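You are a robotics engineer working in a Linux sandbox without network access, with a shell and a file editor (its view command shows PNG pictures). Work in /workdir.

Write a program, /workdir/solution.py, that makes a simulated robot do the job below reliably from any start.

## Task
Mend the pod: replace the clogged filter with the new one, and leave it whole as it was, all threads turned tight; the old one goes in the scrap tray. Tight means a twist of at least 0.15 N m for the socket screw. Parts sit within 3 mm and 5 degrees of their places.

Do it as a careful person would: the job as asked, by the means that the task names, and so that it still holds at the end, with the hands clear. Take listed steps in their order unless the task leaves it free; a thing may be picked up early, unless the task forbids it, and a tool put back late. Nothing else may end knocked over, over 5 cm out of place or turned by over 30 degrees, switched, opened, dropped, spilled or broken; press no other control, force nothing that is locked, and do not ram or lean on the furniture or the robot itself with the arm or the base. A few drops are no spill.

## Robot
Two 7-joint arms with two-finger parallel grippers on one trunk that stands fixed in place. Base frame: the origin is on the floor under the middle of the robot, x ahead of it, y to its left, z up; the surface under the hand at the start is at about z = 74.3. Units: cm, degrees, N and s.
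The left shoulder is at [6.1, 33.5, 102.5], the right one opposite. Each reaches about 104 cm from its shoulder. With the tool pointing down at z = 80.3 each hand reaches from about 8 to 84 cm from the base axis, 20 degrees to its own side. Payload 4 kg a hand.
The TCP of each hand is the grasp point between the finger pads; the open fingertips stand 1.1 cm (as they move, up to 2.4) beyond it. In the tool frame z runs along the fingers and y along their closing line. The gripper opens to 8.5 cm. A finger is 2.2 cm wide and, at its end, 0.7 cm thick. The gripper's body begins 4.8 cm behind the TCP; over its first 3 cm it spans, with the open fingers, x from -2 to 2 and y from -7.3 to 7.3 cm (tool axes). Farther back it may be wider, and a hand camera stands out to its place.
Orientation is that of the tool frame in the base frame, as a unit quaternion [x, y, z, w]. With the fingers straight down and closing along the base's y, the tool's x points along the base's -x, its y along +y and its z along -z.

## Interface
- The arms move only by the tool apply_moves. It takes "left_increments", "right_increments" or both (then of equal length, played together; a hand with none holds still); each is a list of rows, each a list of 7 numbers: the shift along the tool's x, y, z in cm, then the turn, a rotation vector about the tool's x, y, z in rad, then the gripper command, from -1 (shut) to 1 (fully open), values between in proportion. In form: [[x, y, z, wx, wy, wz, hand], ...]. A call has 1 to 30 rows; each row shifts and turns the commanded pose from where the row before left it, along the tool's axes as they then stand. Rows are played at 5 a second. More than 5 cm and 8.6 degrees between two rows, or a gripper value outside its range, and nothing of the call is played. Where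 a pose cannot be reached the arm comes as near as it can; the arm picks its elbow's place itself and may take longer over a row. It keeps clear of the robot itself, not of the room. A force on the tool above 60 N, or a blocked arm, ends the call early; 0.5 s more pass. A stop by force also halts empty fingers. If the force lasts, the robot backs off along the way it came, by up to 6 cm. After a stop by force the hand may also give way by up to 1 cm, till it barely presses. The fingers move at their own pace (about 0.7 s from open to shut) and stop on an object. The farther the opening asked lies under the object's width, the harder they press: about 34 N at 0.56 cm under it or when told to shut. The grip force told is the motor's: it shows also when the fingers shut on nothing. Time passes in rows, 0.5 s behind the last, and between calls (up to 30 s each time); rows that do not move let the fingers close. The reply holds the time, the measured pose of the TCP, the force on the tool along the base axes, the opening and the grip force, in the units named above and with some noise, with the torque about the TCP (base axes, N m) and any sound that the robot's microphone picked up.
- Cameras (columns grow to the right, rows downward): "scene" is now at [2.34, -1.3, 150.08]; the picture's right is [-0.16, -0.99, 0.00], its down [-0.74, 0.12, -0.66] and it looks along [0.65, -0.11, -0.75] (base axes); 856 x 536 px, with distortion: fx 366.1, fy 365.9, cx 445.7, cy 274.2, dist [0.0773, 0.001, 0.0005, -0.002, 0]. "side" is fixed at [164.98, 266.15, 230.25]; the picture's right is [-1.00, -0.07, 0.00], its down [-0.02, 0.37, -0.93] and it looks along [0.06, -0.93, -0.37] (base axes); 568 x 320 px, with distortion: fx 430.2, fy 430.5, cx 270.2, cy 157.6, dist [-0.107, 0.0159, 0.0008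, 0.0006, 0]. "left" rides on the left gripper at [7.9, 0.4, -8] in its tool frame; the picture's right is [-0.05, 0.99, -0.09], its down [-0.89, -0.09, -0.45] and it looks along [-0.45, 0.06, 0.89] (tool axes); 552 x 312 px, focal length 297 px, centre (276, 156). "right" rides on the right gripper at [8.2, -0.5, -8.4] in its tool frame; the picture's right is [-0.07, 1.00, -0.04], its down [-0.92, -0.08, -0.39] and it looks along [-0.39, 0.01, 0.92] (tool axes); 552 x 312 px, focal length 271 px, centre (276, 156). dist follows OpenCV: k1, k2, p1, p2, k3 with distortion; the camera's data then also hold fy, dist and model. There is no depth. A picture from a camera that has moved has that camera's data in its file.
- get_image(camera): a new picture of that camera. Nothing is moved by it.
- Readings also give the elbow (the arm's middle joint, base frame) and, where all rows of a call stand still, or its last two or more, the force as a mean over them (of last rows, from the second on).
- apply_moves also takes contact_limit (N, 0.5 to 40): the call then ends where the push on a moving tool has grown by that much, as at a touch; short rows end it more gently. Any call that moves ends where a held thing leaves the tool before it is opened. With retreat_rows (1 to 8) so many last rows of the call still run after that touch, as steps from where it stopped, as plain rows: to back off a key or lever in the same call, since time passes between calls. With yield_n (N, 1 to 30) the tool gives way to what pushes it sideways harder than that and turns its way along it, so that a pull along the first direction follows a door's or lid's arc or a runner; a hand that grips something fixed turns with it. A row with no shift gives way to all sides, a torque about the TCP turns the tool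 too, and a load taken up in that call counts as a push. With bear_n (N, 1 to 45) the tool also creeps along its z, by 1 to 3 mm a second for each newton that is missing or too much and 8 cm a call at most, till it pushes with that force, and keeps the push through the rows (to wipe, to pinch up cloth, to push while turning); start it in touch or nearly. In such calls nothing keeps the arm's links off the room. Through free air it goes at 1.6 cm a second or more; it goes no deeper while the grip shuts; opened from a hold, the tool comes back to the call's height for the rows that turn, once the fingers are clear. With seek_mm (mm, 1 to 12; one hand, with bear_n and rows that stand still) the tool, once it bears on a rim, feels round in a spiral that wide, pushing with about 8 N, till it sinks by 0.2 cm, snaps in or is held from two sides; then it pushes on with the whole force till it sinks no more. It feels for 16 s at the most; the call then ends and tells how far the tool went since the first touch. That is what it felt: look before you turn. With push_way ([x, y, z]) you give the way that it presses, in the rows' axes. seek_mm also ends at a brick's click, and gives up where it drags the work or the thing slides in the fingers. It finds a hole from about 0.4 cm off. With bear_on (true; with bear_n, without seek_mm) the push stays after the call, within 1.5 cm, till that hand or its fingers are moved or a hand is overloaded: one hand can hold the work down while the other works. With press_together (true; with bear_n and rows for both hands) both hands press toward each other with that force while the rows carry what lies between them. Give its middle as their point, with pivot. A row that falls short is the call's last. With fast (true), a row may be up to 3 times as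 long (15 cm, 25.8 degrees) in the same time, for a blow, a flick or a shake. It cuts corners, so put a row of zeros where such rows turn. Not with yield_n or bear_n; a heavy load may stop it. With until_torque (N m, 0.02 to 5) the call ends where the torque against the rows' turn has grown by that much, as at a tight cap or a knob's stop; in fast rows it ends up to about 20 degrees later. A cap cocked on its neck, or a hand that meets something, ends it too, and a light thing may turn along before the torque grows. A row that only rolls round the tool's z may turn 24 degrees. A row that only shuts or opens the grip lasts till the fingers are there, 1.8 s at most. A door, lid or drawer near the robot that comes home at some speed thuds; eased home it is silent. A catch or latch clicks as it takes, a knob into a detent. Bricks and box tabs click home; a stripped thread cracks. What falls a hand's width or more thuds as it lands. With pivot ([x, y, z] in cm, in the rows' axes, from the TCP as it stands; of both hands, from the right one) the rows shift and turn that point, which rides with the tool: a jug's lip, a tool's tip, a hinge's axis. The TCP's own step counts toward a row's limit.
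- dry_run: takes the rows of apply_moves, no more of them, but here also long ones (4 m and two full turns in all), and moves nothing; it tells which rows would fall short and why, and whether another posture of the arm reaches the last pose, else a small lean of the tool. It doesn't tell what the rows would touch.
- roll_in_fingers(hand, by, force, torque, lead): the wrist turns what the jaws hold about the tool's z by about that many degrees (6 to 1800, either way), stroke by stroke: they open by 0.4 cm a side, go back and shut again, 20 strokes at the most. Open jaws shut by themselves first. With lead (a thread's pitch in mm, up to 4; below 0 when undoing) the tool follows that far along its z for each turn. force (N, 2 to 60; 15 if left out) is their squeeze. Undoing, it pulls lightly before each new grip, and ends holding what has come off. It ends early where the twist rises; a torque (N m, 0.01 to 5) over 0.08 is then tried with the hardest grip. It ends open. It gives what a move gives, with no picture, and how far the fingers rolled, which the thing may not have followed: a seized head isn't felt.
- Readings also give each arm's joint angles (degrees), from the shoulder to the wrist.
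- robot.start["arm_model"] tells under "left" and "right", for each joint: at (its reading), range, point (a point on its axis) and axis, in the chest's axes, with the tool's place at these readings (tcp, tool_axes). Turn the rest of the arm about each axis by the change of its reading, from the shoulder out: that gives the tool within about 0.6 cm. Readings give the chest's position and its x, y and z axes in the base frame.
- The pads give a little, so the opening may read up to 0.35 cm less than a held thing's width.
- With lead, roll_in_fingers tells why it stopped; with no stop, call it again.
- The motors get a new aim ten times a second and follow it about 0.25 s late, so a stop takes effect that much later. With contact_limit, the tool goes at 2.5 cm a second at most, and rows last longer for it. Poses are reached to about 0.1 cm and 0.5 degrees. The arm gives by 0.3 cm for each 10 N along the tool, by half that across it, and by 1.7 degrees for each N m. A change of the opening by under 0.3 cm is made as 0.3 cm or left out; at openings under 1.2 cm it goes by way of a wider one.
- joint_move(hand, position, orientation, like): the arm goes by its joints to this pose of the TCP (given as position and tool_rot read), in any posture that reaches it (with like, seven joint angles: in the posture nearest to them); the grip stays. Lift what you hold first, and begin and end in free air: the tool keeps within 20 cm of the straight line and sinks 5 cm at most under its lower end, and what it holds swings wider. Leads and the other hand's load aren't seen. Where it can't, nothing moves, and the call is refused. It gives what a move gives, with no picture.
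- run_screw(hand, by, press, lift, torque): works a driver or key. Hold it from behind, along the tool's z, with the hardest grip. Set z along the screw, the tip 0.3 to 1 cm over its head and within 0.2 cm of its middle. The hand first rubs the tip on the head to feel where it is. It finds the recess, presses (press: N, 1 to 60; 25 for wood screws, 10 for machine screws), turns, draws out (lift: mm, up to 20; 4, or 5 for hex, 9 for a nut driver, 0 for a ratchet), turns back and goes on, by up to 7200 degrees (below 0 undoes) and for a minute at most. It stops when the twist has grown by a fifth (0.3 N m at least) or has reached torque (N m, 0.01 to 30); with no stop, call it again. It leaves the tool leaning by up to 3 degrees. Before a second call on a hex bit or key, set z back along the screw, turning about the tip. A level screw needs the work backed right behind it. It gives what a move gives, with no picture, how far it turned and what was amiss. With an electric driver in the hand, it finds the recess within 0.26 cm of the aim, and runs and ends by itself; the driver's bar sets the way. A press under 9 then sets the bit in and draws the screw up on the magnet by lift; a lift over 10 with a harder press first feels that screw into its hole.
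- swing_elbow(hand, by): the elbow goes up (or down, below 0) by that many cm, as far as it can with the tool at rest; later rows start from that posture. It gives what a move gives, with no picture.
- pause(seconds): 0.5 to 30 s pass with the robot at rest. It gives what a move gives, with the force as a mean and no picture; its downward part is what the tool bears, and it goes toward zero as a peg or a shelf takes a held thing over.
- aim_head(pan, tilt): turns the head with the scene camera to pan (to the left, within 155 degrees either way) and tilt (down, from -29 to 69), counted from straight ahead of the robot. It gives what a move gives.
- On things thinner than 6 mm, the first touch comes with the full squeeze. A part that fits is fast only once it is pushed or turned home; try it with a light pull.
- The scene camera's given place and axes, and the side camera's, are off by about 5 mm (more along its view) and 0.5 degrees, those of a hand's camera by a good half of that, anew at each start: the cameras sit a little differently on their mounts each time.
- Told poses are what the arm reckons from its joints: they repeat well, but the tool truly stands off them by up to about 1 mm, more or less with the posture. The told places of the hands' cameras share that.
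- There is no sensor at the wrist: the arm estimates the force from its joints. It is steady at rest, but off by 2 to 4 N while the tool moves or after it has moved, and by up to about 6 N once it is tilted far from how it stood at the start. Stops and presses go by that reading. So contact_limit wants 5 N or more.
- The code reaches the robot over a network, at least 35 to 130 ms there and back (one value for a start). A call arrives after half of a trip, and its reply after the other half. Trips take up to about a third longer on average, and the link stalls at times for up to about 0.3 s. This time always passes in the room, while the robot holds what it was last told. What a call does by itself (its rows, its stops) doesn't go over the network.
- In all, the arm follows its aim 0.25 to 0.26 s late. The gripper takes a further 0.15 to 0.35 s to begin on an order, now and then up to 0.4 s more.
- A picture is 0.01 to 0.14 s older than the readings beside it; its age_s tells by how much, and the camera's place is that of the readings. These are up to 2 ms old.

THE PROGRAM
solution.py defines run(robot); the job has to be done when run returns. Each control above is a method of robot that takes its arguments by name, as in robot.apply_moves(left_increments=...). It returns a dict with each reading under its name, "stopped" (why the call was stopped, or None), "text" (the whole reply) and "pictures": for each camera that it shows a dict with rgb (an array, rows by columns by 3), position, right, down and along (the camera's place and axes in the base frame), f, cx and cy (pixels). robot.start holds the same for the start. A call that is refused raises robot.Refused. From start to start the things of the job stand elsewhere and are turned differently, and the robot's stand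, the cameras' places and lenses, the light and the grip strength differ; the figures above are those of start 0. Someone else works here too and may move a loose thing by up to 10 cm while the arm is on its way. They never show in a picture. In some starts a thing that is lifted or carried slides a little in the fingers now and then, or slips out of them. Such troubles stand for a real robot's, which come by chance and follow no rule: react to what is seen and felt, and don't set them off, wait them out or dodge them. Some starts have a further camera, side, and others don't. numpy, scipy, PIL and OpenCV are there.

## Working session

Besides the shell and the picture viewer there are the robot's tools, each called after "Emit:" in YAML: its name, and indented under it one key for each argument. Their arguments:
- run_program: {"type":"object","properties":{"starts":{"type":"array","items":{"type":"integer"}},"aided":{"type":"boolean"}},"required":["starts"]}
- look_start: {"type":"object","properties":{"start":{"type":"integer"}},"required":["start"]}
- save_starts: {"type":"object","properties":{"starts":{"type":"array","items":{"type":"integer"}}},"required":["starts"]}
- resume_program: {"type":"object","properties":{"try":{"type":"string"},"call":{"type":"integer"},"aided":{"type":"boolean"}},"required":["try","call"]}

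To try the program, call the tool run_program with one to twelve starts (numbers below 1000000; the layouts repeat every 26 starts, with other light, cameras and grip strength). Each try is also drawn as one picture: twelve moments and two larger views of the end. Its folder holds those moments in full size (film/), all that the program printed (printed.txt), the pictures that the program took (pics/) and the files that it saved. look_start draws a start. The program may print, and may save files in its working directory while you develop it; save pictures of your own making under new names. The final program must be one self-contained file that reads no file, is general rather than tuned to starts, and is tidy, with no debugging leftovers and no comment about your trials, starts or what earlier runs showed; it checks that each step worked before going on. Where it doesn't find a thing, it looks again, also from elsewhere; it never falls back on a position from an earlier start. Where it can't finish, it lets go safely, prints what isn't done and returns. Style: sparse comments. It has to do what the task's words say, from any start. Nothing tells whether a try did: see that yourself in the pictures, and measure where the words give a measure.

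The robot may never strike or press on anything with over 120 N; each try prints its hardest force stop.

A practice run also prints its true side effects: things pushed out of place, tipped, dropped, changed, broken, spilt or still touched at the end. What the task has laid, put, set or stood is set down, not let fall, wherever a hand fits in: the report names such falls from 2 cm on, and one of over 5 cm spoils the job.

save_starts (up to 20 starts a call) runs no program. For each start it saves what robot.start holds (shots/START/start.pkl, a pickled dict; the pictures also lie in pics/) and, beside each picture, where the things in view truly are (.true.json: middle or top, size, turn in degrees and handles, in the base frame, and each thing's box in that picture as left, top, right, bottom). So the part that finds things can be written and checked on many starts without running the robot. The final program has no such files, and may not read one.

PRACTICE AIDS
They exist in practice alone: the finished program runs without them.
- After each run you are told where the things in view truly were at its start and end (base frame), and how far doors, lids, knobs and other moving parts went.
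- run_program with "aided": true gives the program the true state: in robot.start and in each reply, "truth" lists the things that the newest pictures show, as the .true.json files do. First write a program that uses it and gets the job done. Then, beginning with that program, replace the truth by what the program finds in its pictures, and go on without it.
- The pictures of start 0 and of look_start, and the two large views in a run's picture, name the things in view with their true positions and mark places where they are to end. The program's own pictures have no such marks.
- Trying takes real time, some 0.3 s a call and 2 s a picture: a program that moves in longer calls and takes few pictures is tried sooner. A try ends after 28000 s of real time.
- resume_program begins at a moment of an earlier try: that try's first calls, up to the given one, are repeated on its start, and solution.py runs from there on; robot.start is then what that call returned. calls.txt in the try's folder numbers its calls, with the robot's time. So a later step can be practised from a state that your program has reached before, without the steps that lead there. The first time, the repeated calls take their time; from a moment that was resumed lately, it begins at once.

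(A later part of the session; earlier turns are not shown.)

```bash
cd /workdir && cat src/f_handling.py
```

```text
from e_bench import *
# ---------------------------------------------------------------- finding, taking and putting down

BACK = shift(z=-3.5)  # from a grip to where the fingers are clear of the thing


def cheapest(options, surcharge):
    """The best of the (cost, choice) options, or None. The slow surcharge is added only where it can matter."""
    least, best = np.inf, None
    for cost, choice in sorted(options, key=lambda option: option[0]):
        if cost < least and (total := cost + surcharge(choice)) < least:
            least, best = total, (total, choice)
    return best


class Handler:
    """Works with one arm while the other one rests or watches."""

    def __init__(self, robot):
        self.link, self.bench = Link(robot), Bench()
        self.arms = [Arm(self.link, side) for side in ("left", "right")]
        self.arm = self.watcher = None
        self.setbacks = []  # tool poses at which something did not work

    @contextmanager
    def attempt(self, pose):
        """Notes the pose as a setback unless the block runs to its end."""
        self.setbacks.append(pose)
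        yield
        self.setbacks = [other for other in self.setbacks if other is not pose]

    def doubt(self, pose):
        count = sum(np.exp(-norm((pose - other) * (2, 2, 2, 0.2)) ** 2) for other in self.setbacks)
        return 3 * count if count < 2.7 else np.inf

    def room(self, arm, pose):
        hand = gripper(max(arm.width, arm.opening))
        others = [(gripper(other.width), other.pose) for other in self.arms if other is not arm]
        room = min(self.bench.room(hand, pose, arm.held), gap(hand, pose, others))
        return min(room, self.bench.room(arm.held.shape, pose @ arm.hold, arm.held)) if arm.held else room

    def travel(self, arm, goal):
        """Goes to the pose in a line that is drawn in to the arm's reach and rises over what is in the way."""
        ends = []
        for pose in (arm.aim, goal):
            lean, bearing, twist = arm.attitude(pose)
            ends.append(np.r_[place_of(pose), lean, bearing + twist])
        change = ends[1] - ends[0]
        poses, lifts = [], []
        for state in np.linspace(*ends, int(max(norm(change[:3]) / 3, norm(change[3:]) / 8)) + 2):
            pose, lift = nudge(state[:6]) @ downward(state[6]), 0
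            margin = min(2.0, *(0.4 + norm(state - end) / 4 for end in ends))
            while lift < 30 and self.room(arm, shift(z=lift) @ pose) < margin:
                lift += 1
            poses.append(pose)
            lifts.append(lift)
        for i, pose in enumerate(poses):
            pose = shift(z=max(lift - 2 * max(0, abs(i - k) - 1) for k, lift in enumerate(lifts))) @ pose
            wrist = arm.wrist(pose)
            poses[i] = shift(*wrist * (1, 1, 0) * min(0, arm.reach / norm(wrist) - 1)) @ pose
        with self.attempt(goal):
            arm.move(poses + [goal], stride=2.5 if arm.held else 4.5)

    def rest(self, arm):
        if arm:
            arm.opening = WIDE
            with suppress(Mishap):
                self.travel(arm, arm.home)
                if arm.drift < 65:
                    return
            arm.unfold()

    def use(self, arm):
        """Makes this the working arm (or none)."""
        if arm is not self.arm or arm and arm.drift > 125:
            self.rest(self.arm)
            self.arm = arm

    def watch(self, point, sweep):
        """Aims the other hand's camera at the point from its own side, best along the working hand's closing line."""
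        arm = next(other for other in self.arms if other is not self.arm)
        across = np.cross(Z, point - self.arm.shoulder)
        across *= np.sign(arm.shoulder[1]) / norm(across)
        options = []
        for heading, dip, roll, distance in product(range(-135, 136, 15), (15, 25, 35), AROUND, (24, 28, 32)):
            camera = upright(point, heading) @ turn(Y * (90 + dip)) @ turn(Z * roll) @ shift(0, 2.5, -distance)
            pose = camera @ inv(arm.camera)
            if (arm.shoulder + arm.wrist(pose) - point) @ across > 16:
                aside = wrap(heading - yaw_of(self.arm.aim) - 90, 180)
                options.append((arm.strain(pose) / 2 + (aside / 30) ** 2 + (dip / 25) ** 2 + distance / 4, pose))
        swept, tried = [(gripper(self.arm.width), pose) for pose in sweep], []
        for cost, pose in sorted(options, key=lambda option: option[0]):
            if cost == np.inf or any(norm(turn_of(inv(pose) @ other)) < 45 for other in tried):
                continue
            if self.room(arm, pose) > 3 and gap(gripper(WIDE), pose, swept) > 3:
                note("watch", cost, arm.attitude(pose), (pose @ arm.camera)[:3, 2], self.arm.aim[:3, 1])  #DEV
                self.watcher = arm
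                with suppress(Mishap):
                    return self.travel(arm, pose)
                self.dismiss()
                tried.append(pose)
        raise Mishap("there is no place to watch from")

    def gauge(self):
        """Corrects the hold of the key by the pictures of both hands. Returns how far that moves its tip."""
        arm, bench = self.arm, self.bench
        views = [self.watcher.view(), arm.view()]
        views[0].hands.append((gripper(arm.width), arm.pose))
        for view in views:
            bench.register(view)
        pads, was = arm.pads, arm.pose @ arm.hold
        sunk = np.arange(-1, 2.7, 0.06)[:, None] * -Z
        guesses = best_few((views[0].slide(KEY, pads @ turn(Y * tilt) @ inv(pads) @ was, sunk, 1)
                            for tilt in np.arange(-15, 15.1, 0.5)), 5)
        fits = [fit(views, KEY, guess, (0.2, 0.1, 0.3, 0, 2, 0), pads, 3) for _, guess in guesses]
        _, seen = best_of((np.mean([view.match(KEY, pose) for view in views]), pose) for pose in fits)
        note("gauge", [v.match(KEY, seen) for v in views], step_of(inv(was) @ seen)[[0, 1, 2, 4]], show=(views[0], bench.key, seen))  #DEV
        if views[0].match(KEY, seen) < SURE:
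            raise Mishap("the key does not show in the fingers")
        arm.hold = inv(arm.pose) @ seen
        return norm(place_of(seen - was))

    def dismiss(self):
        self.rest(self.watcher)
        self.watcher = None

    def sight_pod(self, first):
        """Measures the pod's pose with the first arm, and with the second one how far the two disagree."""
        arm, bench, pod = self.arm, self.bench, self.bench.pod
        top = carry(pod.pose, 7.5 * Z)
        views = [self.look(top, 28)] + [self.look(top, 19, twists) for twists in ((-50, -30), (50, 30)) if first]
        arm.calibrate(views)
        for view in views:
            view.screens = view.hands + bench.obstacles(but=pod)
        offsets = np.concatenate([grid(3, 0.2) + z * Z for z in (-1, 0, 1)]) if first else grid(0.6, 0.1)
        freedom = (1, 1, 1, 0, 0, 3) if first else (0.2, 0.2, 0.05, 0, 0, 0.3)
        pose = fit(views[:1], pod.shape, views[0].slide(pod.shape, pod.pose, offsets, 2)[1], freedom, reach=8)
        pose = fit(views, pod.shape, pose, freedom)
        note("pod", step_of(pose), [view.match(pod.shape, pose) for view in views], show=(views[-1], pod, pose))  #DEV
        if min(view.match(pod.shape, pose) for view in views) < SURE:
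            raise Mishap("the pod does not show where it was seen")
        error = place_of(pose) - place_of(pod.pose)
        if first:
            pod.pose, bench.table = pose, pose[2, 3]
        else:
            arm.bias, arm.aim = arm.bias - error, shift(*-error) @ arm.aim

    def viewpoints(self, arm, point, distance, twists=(0,), sway=None):
        """Tool poses from which the camera sees the point, the easiest first; with sway, from that angle off plumb."""
        bearing = np.degrees(np.arctan2(*(point - arm.shoulder)[1::-1]))
        frame = shift(*point) @ turn(X * (sway or 0)) @ turn(Z * bearing)
        options = []
        for lean, twist in product(range(0, 66, 5), twists):
            pose = frame @ turn(Y * -lean) @ downward(twist) @ shift(*-carry(arm.camera, (0, -2.5, distance)))
            options.append((arm.strain(pose) + self.doubt(pose) + (sway is not None) * ((lean - 22) / 6) ** 2, pose))
        return sorted(options, key=lambda option: option[0])

    def nearest_arm(self, point):
        return min(self.arms, key=lambda arm: self.viewpoints(arm, point, 28)[0][0] + 0.5 * (arm is not self.arm))

    def look(self, point, distance, twists=(0, -30, 30), sway=None):
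        if not self.arm.held:
            self.arm.opening = WIDE
        for farther in (0, 2, 4, 8):
            for strain, pose in self.viewpoints(self.arm, point, distance + farther, twists, sway):
                if strain < np.inf and self.room(self.arm, pose) > 1.2:
                    self.travel(self.arm, pose)
                    return self.arm.view()
        raise Mishap("there is no place to look from")

    def look_at(self, thing, distance):
        point = carry(thing.pose, thing.shape.middle)
        if self.arm is None or self.viewpoints(self.arm, point, distance)[0][0] > 4:
            self.use(self.nearest_arm(point))
        return self.look(point, distance)

    def overview(self, pan):
        self.use(None)
        self.link.call("aim_head", pan=float(pan), tilt=50)
        view, pod = self.link.view("scene"), self.bench.pod
        if pod.pose is not None:
            plate = self.bench.plate.pose
            closed = plate is not None and moved(PLATE, plate, pod.pose @ shift(z=PLATE_SEAT)) < 0.5
            shape = CLOSED_POD if closed else BODY
            seen = fit([view], shape, view.slide(shape, pod.pose, grid(3.5, 0.2))[1], (1, 1, 0, 0, 0, 0), reach=2)
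            view.camera = pod.pose @ inv(seen) @ view.camera
        return view

    def sightings(self, thing):
        """Matches and poses in wide views: near where the thing was, where the head sees it, all over the table."""
        bench = self.bench

        def from_above(point):
            with suppress(Mishap):
                self.use(self.nearest_arm(point))
                return bench.spot(self.look(point, 34), thing)
            return NOTHING

        near = place_of(bench.pod.pose if thing.last_seen is None else thing.last_seen) * (1, 1, 0) + bench.table * Z
        yield from_above(near)
        score, pose = bench.spot(self.overview(0.7 * near[1]), thing)
        if score > FAINT:
            yield from_above(place_of(pose))
        points = carry(bench.pod.pose, list(product((-18, 2, 14), (-36, -12, 12, 36), [0])))
        for point in sorted(points, key=lambda point: norm(point - near)):
            yield from_above(point)

    def inspect(self, thing, point):
        """The best match of the thing near the point, seen from close by and from three sides, and its pose."""
        point = np.r_[point[:2], self.bench.table + 3]
        with suppress(Mishap):
            self.use(self.nearest_arm(point))
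            views = [self.look(point, 20 + thing.shape.size / 2, sway=sway) for sway in (-22, 0, 22)]
            return self.bench.locate(views, thing, point)
        return NOTHING

    def inspections(self, thing):
        """Close looks where the thing was, where wide views seem to show it, and on the pod and the rack."""
        leads = chain([thing.last_seen], (pose for score, pose in self.sightings(thing) if score > FAINT))
        for pose in leads:
            if pose is not None:
                yield self.inspect(thing, carry(pose, thing.shape.middle))
        for point in carry(self.bench.pod.pose, [(0, y, 0) for y in (-8, 8, 26)]):
            yield self.inspect(thing, point)

    def search(self, thing):
        """Looks for a lost thing until it shows clearly, or else takes the best of all matches."""
        found = []
        for score, pose in self.inspections(thing) if thing.grips else self.sightings(thing):
            found.append((score, pose))
            if score > SURE + 0.1:
                break
        if best_of(found)[0] < SURE - 0.05:
            raise Stuck(f"the {thing.name} is nowhere to be seen")
        thing.found_at(best_of(found)[1])

    def expect(self, thing, slack):
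        """Checks with the hand's camera that the thing is where it should be."""
        was = thing.pose
        if not self.bench.follow(self.arm.view(), thing) or moved(thing.shape, was, thing.pose) > slack:
            thing.mirages.append(was)
            thing.lose()
            raise Mishap(f"the {thing.name} is not where it should be")

    def strain(self, arm, pose):
        """How awkward the pose and the ways to it are."""
        strain = arm.strain(pose) if pose[2, 2] < -0.5 else np.inf
        if strain < np.inf:
            return (strain + arm.strain(shift(z=2.5) @ pose) + arm.strain(pose @ BACK)) / 3 + self.doubt(pose)
        return strain

    def cramp(self, thing, pose, grip, slack=0.0):
        """How little room and sight the hand has at this pose and above it; infinite where it has no room."""
        least = 0.45
        for width, z, margin in ((grip.width, 0, 0.08), (grip.opening + 0.3, 0, 0.1), (grip.opening, 0.4, 0.2),
                                 (grip.width, 1.2, 0.2), (grip.width, 2.2, 0.2)):
            room = self.bench.room(gripper(width), shift(z=z) @ pose, thing)
            if room < margin - slack:
                return np.inf
            least = min(least, room) if z else least
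        points = carry(pose, [(x, 0, tips(grip.width) - 0.6) for x in (0, 0.8)])
        eyes = [place_of(tool @ self.arms[0].camera) for tool in (pose, pose @ BACK)]
        return 12 * (0.45 - least) + 2 * np.sum([hidden(points, eye, self.bench.obstacles(but=thing)) for eye in eyes])

    def easiest(self, thing, places, arm, grip, slack=0.0):
        """Of the (cost, pose) places, the one at which the thing is best held like this, with its whole cost."""
        options = [(cost + 3 * (grip.width < 1) + self.strain(arm, pose @ grip.pose), pose) for cost, pose in places]
        return cheapest(options, lambda pose: self.cramp(thing, pose @ grip.pose, grip, slack))

    def holds(self, thing, places, ways=None):
        """The easiest place for each of the ways (pairs of arm and grip) that fit at any of the places."""
        places = thing.turned(places)
        ways = product(self.arms, thing.grips) if ways is None else ways
        return {way: best for way in ways if (best := self.easiest(thing, places, *way))}

    def plan(self, thing, goals):
        """An arm and a grip to take the thing with, and the goals or else stopovers that lead to them; or None."""
        takes = self.holds(thing, [(0, thing.pose)])
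        for _ in range(4 if takes else 0):
            if puts := self.holds(thing, goals, takes):
                way = min(puts, key=lambda way: takes[way][0] + puts[way][0] + 0.6 * (way[0] is not self.arm))
                thing.pose = takes[way][1]
                (arm, grip), goal = way, puts[way][1]; note("plan", thing.name, arm.side, *[np.r_[norm(a[0]), a[2]] for a in (arm.attitude(thing.pose @ grip.pose), arm.attitude(goal @ grip.pose))], place_of(goal), tilt_of(thing.pose), tilt_of(goal), grip.width)  #DEV
                return *way, goals
            puts, goals = self.holds(thing, goals), []
            between = np.array([52, np.clip(thing.pose[1, 3], -8, 8), self.bench.table])
            for cost, place, rest in self.bench.stopovers(thing, between):
                if onward := self.holds(thing, [(0, rest)], puts):
                    goals.append((cost + min(onward[way][0] + puts[way][0] for way in onward), place))
        return None

    def slides(self, thing):
        """The level shifts that the thing is free for, each with how much easier it would then be to get at."""
        bench, shape, pose = self.bench, thing.shape, thing.pose
        ways = np.concatenate([circle(2 * length, 0, sides=12) for length in (2, 4.5, 8, 14)])
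        ways = ways @ bench.pod.pose[:3, :3].T
        levels = sample(bench.relief(thing), chart(carry(pose, shape.middle) + np.r_[[0 * Z], ways]))[:, 0]
        yield -10, 0 * Z
        for way in ways[(abs(levels[1:] - levels[0]) < 0.3) & bench.covers(place_of(pose) + 1.5 * ways, 6)]:
            rooms = [bench.room(shape, shift(*k * way) @ pose, thing) for k in np.linspace(0, 1, 6)]
            if min(rooms) > rooms[0] - 0.15:
                end = shift(*way) @ pose
                room = gap(shape, end, bench.obstacles(but=thing))
                yield 3 * min(len(self.holds(thing, [(0, end)])), 4) + room - 0.2 * way[0] - 0.3 * norm(way), way

    def touches(self, thing, way):
        """Costs, starts and ends of strokes of the shut fingers that shift the thing: from behind, or on its top."""
        corners, middle = carry(thing.pose, thing.shape.corners), carry(thing.pose, thing.shape.middle)
        inner = corners[norm((corners - middle)[:, :2], axis=1) < 1.5 + thing.shape.size / 4]
        strokes = [(4, inner[inner[:, 2] > inner[:, 2].max() - 0.1].mean(0) - 0.55 * Z, way)]
        if way.any():
            back = way * (((corners - middle) @ way).min() / norm(way) - 2) / norm(way)
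            strokes.append((0, np.r_[(middle + back)[:2], corners[:, 2].min() + 0.45], way - 0.3 * back))
        for (cost, point, change), yaw, pitch in product(strokes, AROUND, range(-36, 37, 12)):
            start = shift(*point) @ downward(yaw, pitch) @ shift(x=pitch / 40, z=-tips(0.0))
            yield cost, start, shift(*change) @ start

    def shove(self, thing):
        """Shifts a thing that no grip fits to a better place."""
        options = [(cost + self.strain(arm, start) + self.strain(arm, end) - gain, (arm, start, end))
                   for gain, way in self.slides(thing) for cost, start, end in self.touches(thing, way)
                   for arm in self.arms]
        thing.lose()

        def blocked(stroke):
            is_free = all(self.bench.room(gripper(0.0), pose) > 0.1 for pose in np.linspace(*stroke[1:], 6))
            return 0 if is_free else np.inf

        best = cheapest(options, blocked)
        if best is None:
            raise Mishap(f"no hand gets at the {thing.name}")
        arm, start, end = best[1]
        way = place_of(end - start); note("drag", thing.name, way, start[2, 3] - self.bench.table, arm.side, arm.attitude(start))  #DEV
        self.setbacks.append(start)
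        self.use(arm)
        arm.opening = 0.0
        self.travel(arm, shift(z=3 + thing.shape.size / 4) @ start)
        arm.creep(shift(z=1) @ start)
        arm.play([start, end], stride=0.4)
        arm.move([arm.aim @ BACK @ BACK], stride=1.5)
        thing.last_seen = end @ inv(start) @ thing.last_seen

    def held_view(self):
        view = self.arm.view()
        view.screens = view.hands + self.bench.obstacles(but=self.arm.held)
        return view

    def check_hold(self, trust):
        """Corrects the hold if the thing has sunk or swung between the pads. Returns whether it has."""
        arm, shape = self.arm, self.arm.held.shape
        if arm.grip in DRIVING_GRIPS:
            if self.watcher is None:
                self.watch(carry(arm.held.pose, 3 * Z), [shift(z=z) @ arm.aim for z in (-6, -3, 0)])
            return self.gauge() > 0.3
        view, pads, was = self.held_view(), arm.pads, arm.pose @ arm.seen_hold
        pinch = upright(carry(pads, carry(inv(pads) @ was, shape.middle).clip(-0.8, 0.8)), yaw_of(pads))
        fits = [(trust, fit([view], shape, was, (0.05, 0.04, 0.05, 0, 0.5, 0), pinch, 3))]
        shown, sinks = len(view.edges(shape, was)[0]) + 1, np.arange(-0.6, 2.2, 0.05)[:, None] * -Z
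        for swing in range(-36, 37, 3):
            _, guess = view.slide(shape, pinch @ turn(Y * swing) @ inv(pinch) @ was, sinks, 1)
            fits.append((-0.003 * abs(swing), fit([view], shape, guess, (0.1, 0.04, 0.1, 0, 2, 0), pinch, 3)))
        _, seen = best_of((view.match(shape, pose) * min(1, len(view.edges(shape, pose)[0]) / shown) + odds, pose)
                          for odds, pose in fits)
        slid = moved(shape, was, seen) > 0.12
        note("SLID" if slid else "gauge", [view.match(shape, fits[0][1]), view.match(shape, seen)], step_of(inv(pinch) @ seen @ inv(was) @ pinch)[[0, 2, 4]], show=(view, arm.held, seen))  #DEV
        if slid and view.match(shape, seen) < SURE:
            raise Mishap(f"the {arm.held.name} does not show in the fingers")
        if slid:
            arm.hold, arm.seen_hold = inv(arm.pose) @ seen @ inv(arm.seen_hold) @ arm.hold, inv(arm.pose) @ seen
            note("hold", truth=(arm.held, arm.pose @ arm.hold))  #DEV
        return slid

    def grasp(self, thing, arm, grip):
        self.use(arm)
        arm.opening = grip.opening
        self.travel(arm, thing.pose @ grip.pose @ BACK)
        self.expect(thing, 1.5)
        arm.move([thing.pose @ grip.pose @ BACK @ shift(z=0.8)])
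        arm.creep(thing.pose @ grip.pose)
        self.expect(thing, 0.5)
        arm.move([thing.pose @ grip.pose])
        arm.set_fingers(grip.squeeze)
        if abs(arm.width - grip.width) > 0.35 or arm.read("gripper_force") < 8:
            arm.set_fingers(grip.opening)
            thing.lose()
            raise Mishap(f"the fingers did not close on the {thing.name}")

    def take(self, thing, arm, grip):
        with self.attempt(thing.pose @ grip.pose):
            self.grasp(thing, arm, grip)
        arm.held, arm.grip = thing, grip
        arm.hold = nudge(step_of(inv(arm.pose) @ thing.pose @ grip.pose) * (1, 0, 1, 0, 1, 0)) @ inv(grip.pose)
        seen = fit([self.held_view()], thing.shape, arm.pose @ arm.hold, (0.1, 0.05, 0.1, 0, 0.5, 0), arm.pads, 4)
        arm.seen_hold = inv(arm.pose) @ seen
        note("taken", arm.width, arm.read("gripper_force"), truth=(thing, arm.pose @ arm.hold))  #DEV
        thing.seats, thing.mirages, start = [thing.pose], [], arm.aim
        lifted = shift(z=self.bench.clearing(thing, thing.pose) + 0.8) @ start
        for _ in range(3):
            with suppress(Resistance):
                return arm.creep(lifted, force=16)
        arm.lower(start, 0.3)
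        self.release(thing.seats[0])
        raise Fast(f"the {thing.name} does not come away")

    def release(self, place):
        arm = self.arm
        arm.held.pose, arm.held = place, None
        arm.play([shift(z=0.2) @ arm.aim])
        arm.set_fingers(arm.grip.opening)
        arm.move([arm.aim @ BACK], stride=1.5)

    def put(self, goals):
        """Sets the held thing down at the easiest of the (cost, pose) goals, lets go and checks that it has stayed."""
        arm, thing, pecks = self.arm, self.arm.held, 0
        for _ in range(7):
            best = self.easiest(thing, thing.turned(goals), arm, replace(arm.grip, pose=inv(arm.hold)), 0.15)
            if best is None:
                raise Mishap(f"the {thing.name} cannot be put there as it is held")
            goal = best[1]
            thing.seats[1:] = [goal]
            height = self.bench.clearing(thing, goal)
            in_hole = height > 0.7
            self.travel(arm, shift(z=height + 1.2) @ goal @ inv(arm.hold))
            if self.check_hold(trust=0 if pecks else 0.08):
                pecks = 0
            elif pecks > 30:
                break
            elif arm.lower(goal @ inv(arm.hold), height, slice(pecks, 2 * pecks + 5 if in_hole else 1)) or not in_hole:
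                note("put", thing.name, place_of(thing.pose) - place_of(goal))  #DEV
                with self.attempt(arm.aim):
                    self.release(goal)
                    self.dismiss()
                    return self.expect(thing, 0.4) if tilt_of(goal) < 10 else thing.lose()
            else:
                pecks = 2 * pecks + 5
        self.setbacks.append(goal @ inv(arm.hold))
        raise Mishap(f"the {thing.name} did not go down into its place")

    def recover(self):
        """Backs away upward after a mishap, and sets down what is still held."""
        arm = self.arm
        if arm is None:
            return
        with suppress(Mishap):
            arm.creep(shift(z=2) @ arm.aim if arm.held else arm.aim @ BACK)
        with suppress(Mishap):
            self.dismiss()
        for _ in range(2):
            with suppress(Mishap):
                if arm.held:
                    places = self.bench.stopovers(arm.held, place_of(arm.pose))
                    self.put([(cost + tilt_of(place) / 5 + k / 20, place) for k, (cost, place, _) in enumerate(places)])
        if arm.held:
            self.let_go()

    def let_go(self):
        """Lowers the held thing, however it is held, until it touches down, and opens the fingers."""
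        arm, thing = self.arm, self.arm.held
        with suppress(Mishap):
            for place in self.bench.free_places(thing, place_of(arm.pose), 1):
                lowest = carry(thing.pose, thing.shape.corners)[:, 2].min()
                self.travel(arm, shift(*(place - thing.pose)[:2, 3], self.bench.table + 3 - lowest) @ arm.aim)
        with suppress(Mishap):
            arm.creep(shift(z=self.bench.table - arm.aim[2, 3]) @ arm.aim)
        if arm.held:
            arm.held = None
            thing.lose()
        arm.set_fingers(arm.grip.opening)
        arm.play([arm.aim @ BACK], stride=1.5)

    def persist(self, step, *arguments, tries=10):
        for _ in range(tries):
            try:
                return step(*arguments)
            except Mishap as mishap:
                print(f"Trying again: {mishap}.")
                last = mishap
                self.recover()
        raise Stuck(last)

    def bring(self, thing, goals):
        """Takes the thing to the easiest of the (cost, pose) goals, if need be by way of stopovers."""
        for _ in range(8):
            if thing.pose is None:
                self.search(thing)
            if plan := self.plan(thing, goals):
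                arm, grip, places = plan
                self.take(thing, arm, grip)
                self.put(places)
                if places is goals:
                    return
            else:
                self.shove(thing)
        raise Mishap(f"the {thing.name} cannot be brought to its place")
```

```bash
cd /workdir && cat src/g_job.py src/z_dev.py build.py inject.py
```

```text
from f_handling import *
# ---------------------------------------------------------------- the screws

PLAY = 4  # of the key in a socket, to either side
TIGHT = 0.5  # N m: well over the 0.15 asked for, so that the twist stands clear of the reading's noise
CLEAR = -1.6
UNDO, TIGHTEN = 1, -1


class Thread:
    """A screw's place in the pod, and how the held key drives it there. Depths are the key's, under the head's top."""

    def __init__(self, handler, screw, side):
        self.handler, self.screw, self.side = handler, screw, side
        self.turns, self.tight = 0.0, False  # turns out from tight
        self.start = self.end = self.flats = None
        self.offset = np.zeros(3)

    def seat_at(self, rise):
        return self.handler.bench.pod.pose @ shift(0, self.side * SCREW_Y, PLATE_SEAT - THREAD + rise)

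    @property
    def mouth(self):
        return self.seat_at(THREAD)

    @property
    def rise(self):
        return np.clip(self.turns * LEAD, 0, THREAD)

    @property
    def top(self):
        return carry(self.seat_at(self.rise), SCREW_TOP * Z)

    @property
    def depth(self):
        return self.top[2] + self.offset[2] - self.handler.bench.key.pose[2, 3]

    def key_at(self, depth, yaw, aside=0.0):
        return upright(self.top + self.offset + aside - depth * Z, yaw) @ inv(self.handler.arm.hold)

    def arc(self, depth, start, end, aside=0.0, step=8.35):
        return [self.key_at(depth, yaw, aside) for yaw in np.linspace(start, end, int(abs(end - start) / step) + 2)[1:]]

    def sweep(self, arm, hold):
        """Cost and ends of the best range of the key's yaw, a multiple of 60, in which the arm can work here."""
        strains = [arm.strain(upright(carry(self.mouth, (SCREW_TOP - CLEAR) * Z), yaw) @ inv(hold))
                   for yaw in range(0, 360, 10)] * 2
        return min((max(strains[k:k + span // 10 + 2]) + 600 / span, 10 * k + 5, 10 * k + 5 + span)
                   for span in (240, 180, 120, 60) for k in range(36))

    def approach(self, way):
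        """Brings the key over the screw and the other hand's camera beside it, and feels the key's height."""
        handler, arm = self.handler, self.handler.arm
        cost, *ends = self.sweep(arm, inv(arm.grip.pose))
        if cost == np.inf:
            raise Mishap("the key cannot be turned as it is held")
        self.start, self.end = ends[::way]
        self.offset = np.zeros(3)
        handler.travel(arm, self.key_at(CLEAR, self.start))
        handler.watch(self.top + 5 * Z, self.arc(CLEAR, ends[0] - 30, ends[1] + 10, step=20))
        self.gauge()
        beside = -1.7 * handler.bench.pod.pose[:3, 0]
        arm.move([self.key_at(-0.6, self.start, beside)])
        self.offset[2] = arm.feel(self.key_at(SCREW_TOP - SHANK + self.rise, self.start, beside))
        arm.move([self.key_at(CLEAR, self.start)])
        if self.gauge() > 0.25:
            self.offset[2] = 0

    def gauge(self):
        arm, slid = self.handler.arm, self.handler.gauge()
        change = arm.grip.pose @ arm.hold
        if change[2, 3] < -1 or tilt_of(change) > 6:
            raise Mishap("the key has shifted in the fingers")
        return slid

    def rub(self, yaw, angle, radius, aside):
        """Rubs the key on the head in a growing spiral while it turns by that angle, then presses it down."""
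        spiral = [radius * k / 24 * np.array([np.cos(0.9 * k), np.sin(0.9 * k), 0]) for k in range(25)]
        poses = [self.key_at(0.3, yaw + angle * k / 24 + PLAY * np.sin(1.3 * k), aside + offset)
                 for k, offset in enumerate(spiral)]
        self.handler.arm.play(poses + [self.key_at(SOCKET + 0.05, yaw + angle, aside)], stride=0.5, until_torque=1.0)

    @property
    def seated(self):
        return self.depth > 0.6 * SOCKET

    def seat(self, way):
        """Gets the key into the socket, at the angle of its flats if that is known. Returns the key's yaw."""
        arm = self.handler.arm
        tries = [(self.flats, aside) for aside in sunflower(3, 0.1) if self.flats is not None]
        for flats, aside in tries + [(None, aside) for aside in sunflower(20, 0.075)]:
            yaw = self.start if flats is None else self.start + way * (((flats - self.start) * way + 2) % 60 - 2)
            self.swing(self.key_at(CLEAR, yaw, aside))
            self.gauge()
            arm.move([self.key_at(-0.3, yaw, aside)])
            arm.play([self.key_at(SOCKET + 0.05, yaw, aside)], stride=0.5)
            first = self.depth  #DEV
            if not self.seated:
                angle, radius = (60 * way, 0.25) if flats is None else (0, 0.4)
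                self.rub(yaw, angle, radius, aside)
                yaw += angle
            note("peck", flats is None, first, self.depth, aside[:2], self.offset)  #DEV
            if self.seated:
                self.offset[:2] += 0.7 * (self.handler.bench.key.pose[:2, 3] - self.top[:2] - self.offset[:2])
                return yaw
            self.draw_out(yaw)
        raise Mishap("the key does not go into the socket")

    def swing(self, pose):
        """Turns the lifted key about its shaft to that pose, by the way that the wrist allows."""
        arm = self.handler.arm
        angle = arm.attitude(pose)[2] - arm.attitude(arm.aim)[2]
        angle += wrap(yaw_of(pose @ arm.hold) - yaw_of(arm.aim @ arm.hold) - angle)
        tip = place_of(pose @ arm.hold)
        arm.move([turn_about(tip, Z * back) @ pose for back in np.linspace(-angle, 0, int(abs(angle) / 15) + 2)[1:]],
                 swing=16, stride=8, fast=True)

    def draw_out(self, yaw):
        for twist in (0, 5, -5, 10, -10):
            self.handler.arm.play([self.key_at(self.depth, yaw + twist), self.key_at(CLEAR, yaw + twist)], stride=0.7)
            if self.depth < CLEAR + 0.4:
                return
        raise Mishap("the key jams in the socket")

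    def finish_stroke(self, start, end):
        self.flats, self.turns = end, self.turns + (end - start) / 360
        self.screw.pose = self.seat_at(self.rise)
        self.draw_out(end)

    @property
    def free(self):
        return self.turns > THREAD / LEAD + 0.02

    def undo(self):
        """Turns the screw just out of its thread, for a loose one can jam. It stays standing in the plate."""
        self.approach(UNDO)
        while not self.free:
            yaw = self.seat(UNDO)
            end = min(self.end, yaw + 360 * (THREAD / LEAD - self.turns) + 20)
            if not self.handler.arm.play(self.arc(SOCKET, yaw, end + PLAY), until_torque=2.0):
                raise Mishap("the key could not be turned")
            note("stroke", self.depth, self.turns, self.handler.arm.read("contact_force"), self.handler.arm.read("ft_torque"))  #DEV
            self.finish_stroke(yaw, end)

    def wind(self, yaw):
        """One stroke that tightens, in small steps. Returns whether the screw held against the key."""
        arm = self.handler.arm
        idle = [arm.read("ft_torque")[2]]
        for step in np.array_split(np.arange(self.end - PLAY, yaw, 8)[::-1], (yaw - self.end + 20) // 16):
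            arm.play([self.key_at(SOCKET + 0.2, angle) for angle in step])
            loaded = arm.read("ft_torque")[2]
            if loaded - np.clip(np.median(idle), -0.3, 0.2) > TIGHT:
                arm.play([self.key_at(SOCKET + 0.2, step[-1] + PLAY + 2)])
                note("eased", loaded, arm.read("ft_torque")[2], idle, self.depth, self.turns + (step[-1] - yaw) / 360)  #DEV
                if loaded - arm.read("ft_torque")[2] > TIGHT - 0.15:
                    self.turns = (self.rise + SOCKET - self.depth) / LEAD
                    self.draw_out(step[-1] + PLAY + 2)
                    return True
            idle.append(loaded)
        note("wind", self.depth, self.turns, min(idle), max(idle))  #DEV
        self.finish_stroke(yaw, self.end)
        return False

    def tighten(self):
        """Turns the screw in until it holds against the key, by whose height its head must then be down."""
        self.approach(TIGHTEN)
        while not self.wind(self.seat(TIGHTEN)):
            if self.turns < -3:
                raise Stuck("a screw does not take hold")
        if self.rise > THREAD / 2:
            self.undo()
            raise Mishap("a screw holds before its head is down")
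        self.tight, self.screw.pose = True, self.seat_at(0)


# ---------------------------------------------------------------- the job

class Job:
    def __init__(self, robot):
        self.handler = Handler(robot)
        self.bench = self.handler.bench
        self.threads = [Thread(self.handler, screw, side) for screw, side in zip(self.bench.screws, (1, -1))]

    def on_pod(self, z):
        return self.bench.pod.pose @ shift(z=z)

    def find_pod(self):
        handler, bench = self.handler, self.bench
        for arm in handler.arms:
            arm.unfold()
        bench.pod.lose()
        if not any(bench.notice(handler.overview(pan), bench.pod) for pan in (8, -20, 35)):
            raise Stuck("the pod is nowhere to be seen")
        nearest = handler.nearest_arm(place_of(bench.pod.pose))
        for arm in sorted(handler.arms, key=lambda arm: arm is not nearest):
            handler.use(arm)
            handler.sight_pod(arm is nearest)
        bench.pod.shape = BODY
        for thing, z in ((bench.old, FILTER_SEAT), (bench.valve, VALVE_SEAT), (bench.plate, PLATE_SEAT)):
            thing.pose = self.on_pod(z)
        for thread in self.threads:
            thread.screw.pose = thread.seat_at(0)

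    def find_things(self):
        handler, bench = self.handler, self.bench
        view = handler.overview(0.7 * bench.pod.pose[1, 3])
        for thing in (bench.key, bench.rack, bench.tray):
            bench.notice(view, thing)
        bench.survey(view)
        bench.notice(view, bench.new)
        bench.new.lose()
        for thing in (bench.rack, bench.tray, bench.new):
            if thing.pose is None:
                handler.search(thing)

    def find_berths(self):
        """Measures the rack, the key's hole in it and the spare holes, in which the screws can wait."""
        handler, rack, key = self.handler, self.bench.rack, self.bench.key
        if rack.pose is None:
            handler.search(rack)
        handler.use(handler.nearest_arm(place_of(rack.pose)))
        for distance, slack in ((26, 3), (19, 0.5)):
            handler.look(carry(rack.pose, RACK_TOP * Z), distance)
            handler.expect(rack, slack)
            holes = [rack.pose @ shift(0, y, KEY_FLOOR) for y in RACK_HOLES]
            if key.pose is None:
                key.seats = [hole @ turn(Z * yaw) for hole in holes for yaw in range(-90, 90, 15)]
                key.last_seen = holes[1]
                handler.search(key)
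            holes.sort(key=lambda hole: norm(place_of(hole - key.pose)))
            key.pose = upright(place_of(holes[0]), yaw_of(key.pose))
        handler.expect(key, 1)
        key.berth = upright(place_of(holes[0]), yaw_of(key.pose))
        for screw, hole in zip(self.bench.screws, holes[1:]):
            screw.berth = hole @ shift(z=SCREW_FLOOR - KEY_FLOOR)

    def take_key(self, threads):
        handler, key = self.handler, self.bench.key
        cost, arm, grip = min(((handler.strain(arm, shift(z=2) @ key.pose @ grip.pose)
                                + sum(thread.sweep(arm, inv(grip.pose))[0] for thread in threads), arm, grip)
                               for arm, grip in product(handler.arms, DRIVING_GRIPS)), key=lambda option: option[0])
        if cost == np.inf:
            raise Stuck("no arm reaches both the key and the screws")
        note("key plan", cost, arm.attitude(key.pose @ grip.pose))  #DEV
        handler.take(key, arm, grip)

    def drive(self, threads, action):
        handler, key = self.handler, self.bench.key
        if key.pose is None:
            handler.search(key)
        if moved(KEY, key.pose, key.berth) > 1:
            handler.bring(key, [(0, key.berth), (3, key.berth @ turn(Z * 180))])
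            key.pose = key.berth
        if threads:
            self.take_key(threads)
            for thread in threads:
                action(thread)
                handler.dismiss()
            handler.put([(0, key.berth)])

    def on_table(self, thing, y, cost=0):
        """Goals on the table in front of the pod, this far along it."""
        places = self.bench.free_places(thing, carry(self.bench.pod.pose, (-12, y, 0)))
        return [(cost + k / 2, place) for k, place in enumerate(places)]

    def undo_screws(self):
        self.drive([thread for thread in self.threads if not thread.free], Thread.undo)

    def take_out_screw(self, thread):
        self.undo_screws()
        try:
            self.handler.bring(thread.screw, [(0, thread.screw.berth)] + self.on_table(thread.screw, 20, cost=3))
        except Fast:
            thread.turns -= 0.5
            raise

    def set_aside(self, thing, y):
        self.handler.bring(thing, self.on_table(thing, y))

    def scrap(self):
        """Looks whether the clogged filter is in the tray, and puts it there if not."""
        handler, tray, old = self.handler, self.bench.tray, self.bench.old
        for _ in range(3):
            tray.lose()
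            handler.search(tray)
            if old.pose is None:
                handler.search(old)
            if (abs(carry(inv(tray.pose) @ old.pose, FILTER.middle)) < tray.shape.corners.max(0) - (1, 1, 0)).all():
                handler.look_at(old, 23)
                return handler.expect(old, 1)
            handler.bring(old, [(0, tray.pose @ shift(z=TRAY_FLOOR))])
        raise Mishap("the clogged filter is not in the tray")

    def fit_in(self, thing, z):
        self.handler.bring(thing, [(0, self.on_pod(z))])

    def close_pod(self):
        """Fits the plate, and looks before and after that the valve is in its place."""
        handler, plate, valve, seat = self.handler, self.bench.plate, self.bench.valve, self.on_pod(VALVE_SEAT)
        if plate.pose is None:
            handler.search(plate)
        if gap(PLATE, plate.pose, [(VALVE, seat)]) > 3:
            if valve.pose is None or norm(place_of(valve.pose - seat)) > 0.5:
                self.fit_in(valve, VALVE_SEAT)
            handler.look_at(valve, 22)
            handler.expect(valve, 0.4)
        self.fit_in(plate, PLATE_SEAT)
        if not self.bench.shows_stem(handler.look_at(plate, 22)):
            self.set_aside(plate, -11)
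            raise Mishap("the touch valve does not show in the plate")

    def put_in_screw(self, thread):
        self.handler.bring(thread.screw, [(0, thread.mouth)])
        thread.turns, thread.flats = THREAD / LEAD, None

    def tighten_screws(self):
        self.drive([thread for thread in self.threads if not thread.tight], Thread.tighten)

    def steps(self):
        bench = self.bench
        return [("find the pod", self.find_pod),
                ("find the tray and the new filter", self.find_things),
                ("find the key", self.find_berths),
                ("undo the screws", self.undo_screws),
                ("take out the first screw", self.take_out_screw, self.threads[0]),
                ("take out the second screw", self.take_out_screw, self.threads[1]),
                ("take off the suction plate", self.set_aside, bench.plate, -11),
                ("take off the touch valve", self.set_aside, bench.valve, 6),
                ("put the clogged filter in the scrap tray", self.scrap),
                ("fit the new filter", self.fit_in, bench.new, FILTER_SEAT),
                ("fit the touch valve", self.fit_in, bench.valve, VALVE_SEAT),
                ("fit the suction plate", self.close_pod),
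                ("put in the first screw", self.put_in_screw, self.threads[0]),
                ("put in the second screw", self.put_in_screw, self.threads[1]),
                ("tighten the screws and put the key back", self.tighten_screws)]


def run(robot):
    robot = dev_start(robot)  #DEV
    job = Job(robot)
    steps = job.steps()
    try:
        while steps:
            note("STEP", steps[0][0], job=job)  #DEV
            job.handler.persist(*steps[0][1:])
            del steps[0]
        print("The pod is mended.")
    except (Stuck, robot.Refused) as reason:
        print(f"Stopped: {reason}. Not done: {'; '.join(step[0] for step in steps)}.")
        with suppress(Stuck, robot.Refused):
            job.handler.recover()
    with suppress(Mishap, robot.Refused):
        job.handler.use(None)
    dev_end(job)  #DEV
import pickle, sys, time, builtins
np.set_printoptions(suppress=True, precision=2, linewidth=200)
D = dict(robot=None, log=None, t=0, n=0, truth=[], shot=0)
def fmt(a):
    if isinstance(a, (float, np.floating)): return f"{a:.2f}"
    if isinstance(a, (list, tuple)): return "[" + " ".join(map(fmt, a)) + "]"
    if isinstance(a, np.ndarray): return fmt(a.tolist())
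    return str(a)
class Spy:
    def __init__(s, r): s.r = r; s.start = r.start; s.Refused = r.Refused
    def __getattr__(s, k):
        if k.startswith('__'): raise AttributeError(k)
        def f(**kw):
            out = getattr(s.r, k)(**kw); D['n'] += 1; D['t'] = out.get('t', D['t'])
            if k == 'get_image':
                D['truth'] = out.get('truth') or []
                builtins.print(D['n'], D['t'], *[f"| {t['name'].split()[-2][:3]}{t['name'].split()[-1][:3]} {fmt(t['centre'])} y{t['yaw']} t{t.get('tilt')}" for t in D['truth'] if 'centre' in t], file=D['tru'])
            return out
        return f
    def __getstate__(s): return {}
def dev_start(robot):
    D['log'] = open('log.txt', 'w', buffering=1); D['trace'] = open('trace.txt', 'w', buffering=1); D['tru'] = open('truth.txt', 'w', buffering=1); D['t0'] = time.process_time()
    return Spy(robot)
def dev_end(job): print('t', D['t'], 'calls', D['n'], 'cpu', round(time.process_time() - D['t0']))
def print(*a):
    builtins.print(*a)
    if D['log']: builtins.print('PRINT', D['n'], *a, file=D['log'])
MID = {'hex key': 5.7, 'suction plate': 1.65, 'touch valve': 1.4, 'clogged filter': 1.5, 'new filter': 1.5, 'socket screw': 1.05, 'scrap tray': 1.5, 'pod': 7.85}
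def versus(thing, pose):
    if pose is None or thing.name not in MID: return ''
    c = carry(pose, MID[thing.name] * Z); name = 'suction plate' if thing.name == 'pod' else thing.name
    T = [t for t in D['truth'] if t['name'].endswith(name) and 'centre' in t]
    if not T: return f' at {fmt(c)} tilt {tilt_of(pose):.1f}'
    t = min(T, key=lambda t: norm(c - t['centre']))
    return f" ERR {fmt(c - t['centre'])} yaw {yaw_of(pose):.1f}/{t['yaw'] + 90} tilt {tilt_of(pose):.1f}/{t['tilt']}"
def packed(view):
    v = copy(view); v.image = None; v.grains = {}; v.speck_maps = {}; v.rgb = cv2.imencode('.png', view.rgb)[1]
    plain = lambda L: [(sh.__dict__, p) for sh, p in L]
    v.screens, v.hands = plain(view.screens), plain(view.hands)
    return v.__dict__
def note(*a, show=None, truth=None, job=None, views=(), bench=None, point=None):
    s = ' '.join(map(fmt, a))
    if show:
        view, thing, pose = show; s += versus(thing, pose)
        if D['log']:
            D['shot'] += 1; s += f" #{D['shot']}"
            more = dict(views=[packed(v) for v in views], point=point, table=bench.table, index=bench.things.index(thing), things=[(t.shape and t.shape.__dict__, t.pose, t.last_seen, t.seats, t.berth) for t in bench.things]) if bench else {}
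            pickle.dump(dict(view=packed(view), name=thing.name, shape=thing.shape.__dict__, pose=pose, was=thing.pose, truth=D['truth'], text=s, **more), open(f"s{D['shot']:03}.pkl", 'wb'))
    if truth: s += versus(*truth)
    builtins.print(D['n'], D['t'], s, file=D['log'] or sys.stdout)
def trace(arm, options):
    r = arm.link.reply
    ex = [x for x in r['text'].split('\n') if not x.startswith(('t:', 'left_', 'right_', 'chest', 'head', 'left joints', 'right joints', 'stops so far'))]
    builtins.print(D['n'], D['t'], sys._getframe(2).f_code.co_name, sys._getframe(3).f_code.co_name, arm.side[0], fmt(place_of(arm.pose)), 'd', fmt(place_of(arm.pose) - place_of(arm.aim)), fmt(turn_of(arm.pose @ inv(arm.aim))), 'F', arm.read('contact_force'), arm.read('ft_torque')[2], 'w', arm.read('gripper_width'), arm.read('gripper_force'), [round(q) for q in arm.read('joint angles')], ex or '', file=D['trace'])
    if ex: note('reply', sys._getframe(2).f_code.co_name, [x[:150] for x in ex])
import glob,re,sys
final='final' in sys.argv
out=''
for f in sorted(glob.glob('/workdir/src/[a-h]_*.py')):
    s=re.sub(r'^from [a-h]_\w+ import \*\n','',open(f).read(),flags=re.M)
    out+=('\n\n' if out else '')+s
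if final: out=''.join(l for l in out.splitlines(True) if '#DEV' not in l)
else:
    out+='\n\n'+open('/workdir/src/z_dev.py').read()
    for a in sys.argv[1:]: out+='\n'+open(a).read()
open('/workdir/solution.py','w').write(out)
print(len(out.splitlines()),'lines')
INJ = dict(rng=None, left=None, step=None, done=set(), p={'hex key': .4, 'socket screw': .3, 'suction plate': .5, 'touch valve': .5, 'new filter': .6, 'clogged filter': .6})
_call, _take, _persist = Link.call, Handler.take, Handler.persist
def persist(self, *a, **k):
    if INJ['rng'] is None: INJ['rng'] = np.random.default_rng(int(abs(sum(self.link.reply['left_position'])) * 1000))
    INJ['fresh'] = True; INJ['h'] = self
    return _persist(self, *a, **k)
def take(self, thing, arm, grip):
    INJ['left'] = None
    if INJ['fresh'] and INJ['rng'].random() < INJ['p'][thing.name]: INJ['left'] = int(INJ['rng'].integers(3, 24 if thing.name == 'hex key' else 17))
    INJ['fresh'] = False
    return _take(self, thing, arm, grip)
def call(self, control, **a):
    arm = INJ.get('h') and INJ['h'].arm
    key = arm and f'{arm.side}_increments'
    if arm and arm.held and INJ['left'] is not None and key in a:
        rows = a[key]; k = INJ['left']
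        if k < len(rows):
            INJ['left'] = None; shut = rows[0][6]; wide = min(1, 2 * (arm.grip.width + 0.9) / WIDE - 1)
            tail = (rows[k:k + 2] + [[0] * 7] * 3)[:4]
            _call(self, control, **{key: (rows[:k] + [r[:6] + [wide] for r in tail])[:30]})
            _call(self, control, **{key: [[0] * 6 + [shut]] * 2})
            note('INJECT', arm.held.name, sys._getframe(2).f_code.co_name, carry(inv(INJ['h'].bench.pod.pose), place_of(arm.pose @ arm.hold)), arm.width)
            self.reply = dict(self.reply, stopped='left the tool' if arm.width < arm.grip.width - 0.3 else 'injected')
            return
        INJ['left'] -= len(rows)
    _call(self, control, **a)
Link.call, Handler.take, Handler.persist = call, take, persist
```

```bash
cd /workdir && cat lv.py allloc.py locsum.py ev.sh pk.sh inj.sh; ls runs | tail -40; wc -l allloc.txt
```

```text
"""lv.py run:start n ... : overlay saved multi-view searches (re=1 runs locate anew)"""
import sys,time; sys.path.insert(0,'/workdir/src')
from sv import *
import e_bench as E
from e_bench import *
def unpack(d):
    v=View.__new__(View); v.__dict__.update(d); v.rgb=cv2.imdecode(v.rgb,1); v.image=cv2.GaussianBlur(v.rgb.astype(np.float32),(0,0),0.7); v.grains={}; v.speck_maps={}
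    v.screens=[(mk(s),p) for s,p in v.screens]; v.hands=[(mk(s),p) for s,p in v.hands]; return v
def loadloc(f):
    D=pickle.load(open(f,'rb')); b=Bench(); b.table=D['table']
    for t,(sh,pose,last,seats,berth) in zip(b.things,D['things']):
        if t in (b.leaflet,b.tray): t.shape=sh and mk(sh)
        t.pose,t.last_seen,t.seats,t.berth=pose,last,seats,berth
    b.pod.shape=BODY
    return D,b,b.things[D['index']],[unpack(v) for v in D['views']]
MID = {'hex key': 5.7, 'suction plate': 1.65, 'touch valve': 1.4, 'clogged filter': 1.5, 'new filter': 1.5, 'socket screw': 1.05}
def err(D,t,pose):
    T=[x for x in D['truth'] if x['name'].endswith(t.name) and 'centre' in x]
    if pose is None: return 'none'
    c=carry(pose,MID[t.name]*Z)
    if not T: return f'at {c.round(1)} tilt {tilt_of(pose):.0f}'
    x=min(T,key=lambda x:norm(c-x['centre'])); return f"err {norm(c-x['centre']):.2f} tilt {tilt_of(pose):.0f}/{x['tilt']}"
def redo(D,b,t,views):
    L={}; E.note=lambda *a,**k: L.update(a=a,pose=k['show'][2])
    for v in views: v.screens=[]
    t0=time.process_time(); ok=b.locate(views,t,D['point'])[0]>.38
    return L['pose'],f"{'ok' if ok else 'NO'} {np.array(L['a'][-1]).round(2)} {err(D,t,L['pose'])} {time.process_time()-t0:.0f}s"
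if __name__=='__main__':
    o=dict(s='1',c='3',crop='',re='',v='012',o='1'); ims=[]
    for a in sys.argv[1:]:
        if '=' in a: k,v=a.split('='); o[k]=v
    crop=tuple(map(int,o['crop'].split('x'))) if o['crop'] else None
    for a in sys.argv[1:]:
        if ':' in a: d=rundir(a); tag=a
        elif '=' not in a:
            D,b,t,views=loadloc(f'{d}/s{int(a):03}.pkl'); pose=D['pose']
            if o['re']: pose,txt=redo(D,b,t,views); print(tag,a,txt)
            for k in o['v']: ims.append(draw(views[int(k)],[(t.shape,pose)],float(o['s']),crop,f'{tag}#{a}'))
    sheet(ims,min(int(o['c']),len(ims)))
"""allloc.py runglob limit [name] : re-run saved locate cases"""
import sys,glob,re; from lv import *
from multiprocessing import Pool
def one(f):
    D,b,t,views=loadloc(f); pose,txt=redo(D,b,t,views)
    T=[x for x in D['truth'] if x['name'].endswith(t.name) and 'centre' in x and not any(o.pose is not None and o.shape is t.shape and norm(place_of(o.pose)-x['centre'])<2 for o in b.things)]
    near=min([norm((x['centre']-D['point'])[:2]) for x in T],default=99)
    return f"{f[6:8]}:{f.split('start')[1][:-4].replace('/s','#')} {t.name.split()[-1]} {near:.0f} {txt}"
if __name__=='__main__':
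    F=[]
    for d in sorted(glob.glob(f'runs/{sys.argv[1]}_*')):
        L=[l for l in open(d+'/log.txt') if l.split()[2]=='locate' and (len(sys.argv)<4 or any(n in l for n in sys.argv[3:]))]
        F+=[f"{d}/s{int(l.split()[-1][1:]):03}.pkl" for l in L[:int(sys.argv[2])]]
    with Pool(2) as p: R=list(p.imap(one,F))
    open('allloc.txt','w').write('\n'.join(R)+'\n')
import re,collections
G=collections.defaultdict(list); B=collections.defaultdict(list); T=0
for l in open('allloc.txt'):
    m=re.match(r'(\S+) (\S+) (\d+) (?:ok|NO) \[(.*?)\] (.*?) (\d+)s$',l); sc=float(m[4].split()[-1]) if m[4].strip('. ') else 0; T=max(T,int(m[6]))
    e=re.match(r'err ([\d.]+) tilt (\d+)/(\d+)',m[5])
    if e and float(e[1])<0.4 and abs(int(e[2])-int(e[3]))<10: G[m[2]].append((sc,m[1]))
    elif int(m[3])<10 or sc>.35: print(m[1],m[2],'d',m[3],sc,m[5],end='; ')
    else: B[m[2]].append(sc)
print('\nmax time',T)
for k,v in G.items(): print(k,len(v),sorted(v)[:8],'median',sorted(v)[len(v)//2][0],'absent:',sorted(B[k])[-6:])
#!/bin/bash
# ev.sh run start from to : main events only
awk -v a=$3 -v b=$4 '{n=($1=="PRINT")?$2:$1} n>=a&&n<=b' /workdir/runs/$(printf %03d $1)_start$2/log.txt | grep -E "${5:-PRINT|INJECT| locate | plan | drag | put | reply |SLID}" | sed -E 's/^([0-9]+) [0-9.]+ /\1 /; s/(socket|touch|suction|hex|Trying again: the) //; s/([0-9]{2})\.[0-9]+/\1/g; s/([^0-9])0\.([0-9])/\1.\2/g; s/ yaw [^ ]+//; s/locate (\w+) [0-9]+ [0-9] \[([^]]* )?([^] ]+)\]/loc \1 \3/' | cut -c1-${W:-150}
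#!/bin/bash
for d in /workdir/runs/$(printf %03d $1)_*; do echo -n "${d##*start}: "; awk '$3=="peck"{n++} $3=="stroke"||$3=="wind"{printf "%s", (n>9?"("n")":n); n=0} $3=="eased"{printf "%dE ",n;n=0} $3=="SLID"{printf "s"} $3=="watch"{printf " w"} $3=="rim"{printf "r"} $1=="PRINT"{printf "[!%d] ",$2;n=0} $3=="taken"{printf " %s%d:",($4<1.6?"S":$4<2.25?"K":$4<2.6?"V":$4<4?"F":"P"),$5}' $d/log.txt; echo; done
#!/bin/bash
for d in /workdir/runs/$(printf %03d $1)_*; do echo "== ${d##*start}"; awk '$3=="INJECT"{printf "%s %s %s %s %s: ",$1,$5,$7,$8,$9; f=1} f&&$3=="locate"{s=$0; sub(/.*\] ERR/,"ERR",s); sub(/.*\] at/,"at",s); match($0,/[0-9.]+\] (ERR|at)/); print substr($0,RSTART,4), s; f=0}' $d/log.txt | sed -E 's/([^0-9])0\.([0-9])/\1.\2/g; s/yaw [^ ]+ //'; done
036_start39
036_start40
036_start41
036_start62
037_start28
037_start30
037_start32
037_start33
037_start34
037_start39
037_start41
037_start52
037_start55
037_start57
037_start62
037_start63
038_start78
038_start79
038_start80
038_start81
038_start82
038_start83
038_start84
038_start85
038_start86
038_start87
038_start88
038_start89
039_start104
039_start105
039_start106
039_start107
039_start108
039_start109
039_start110
039_start111
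039_start90
039_start91
039_start92
039_start93
116 allloc.txt
```

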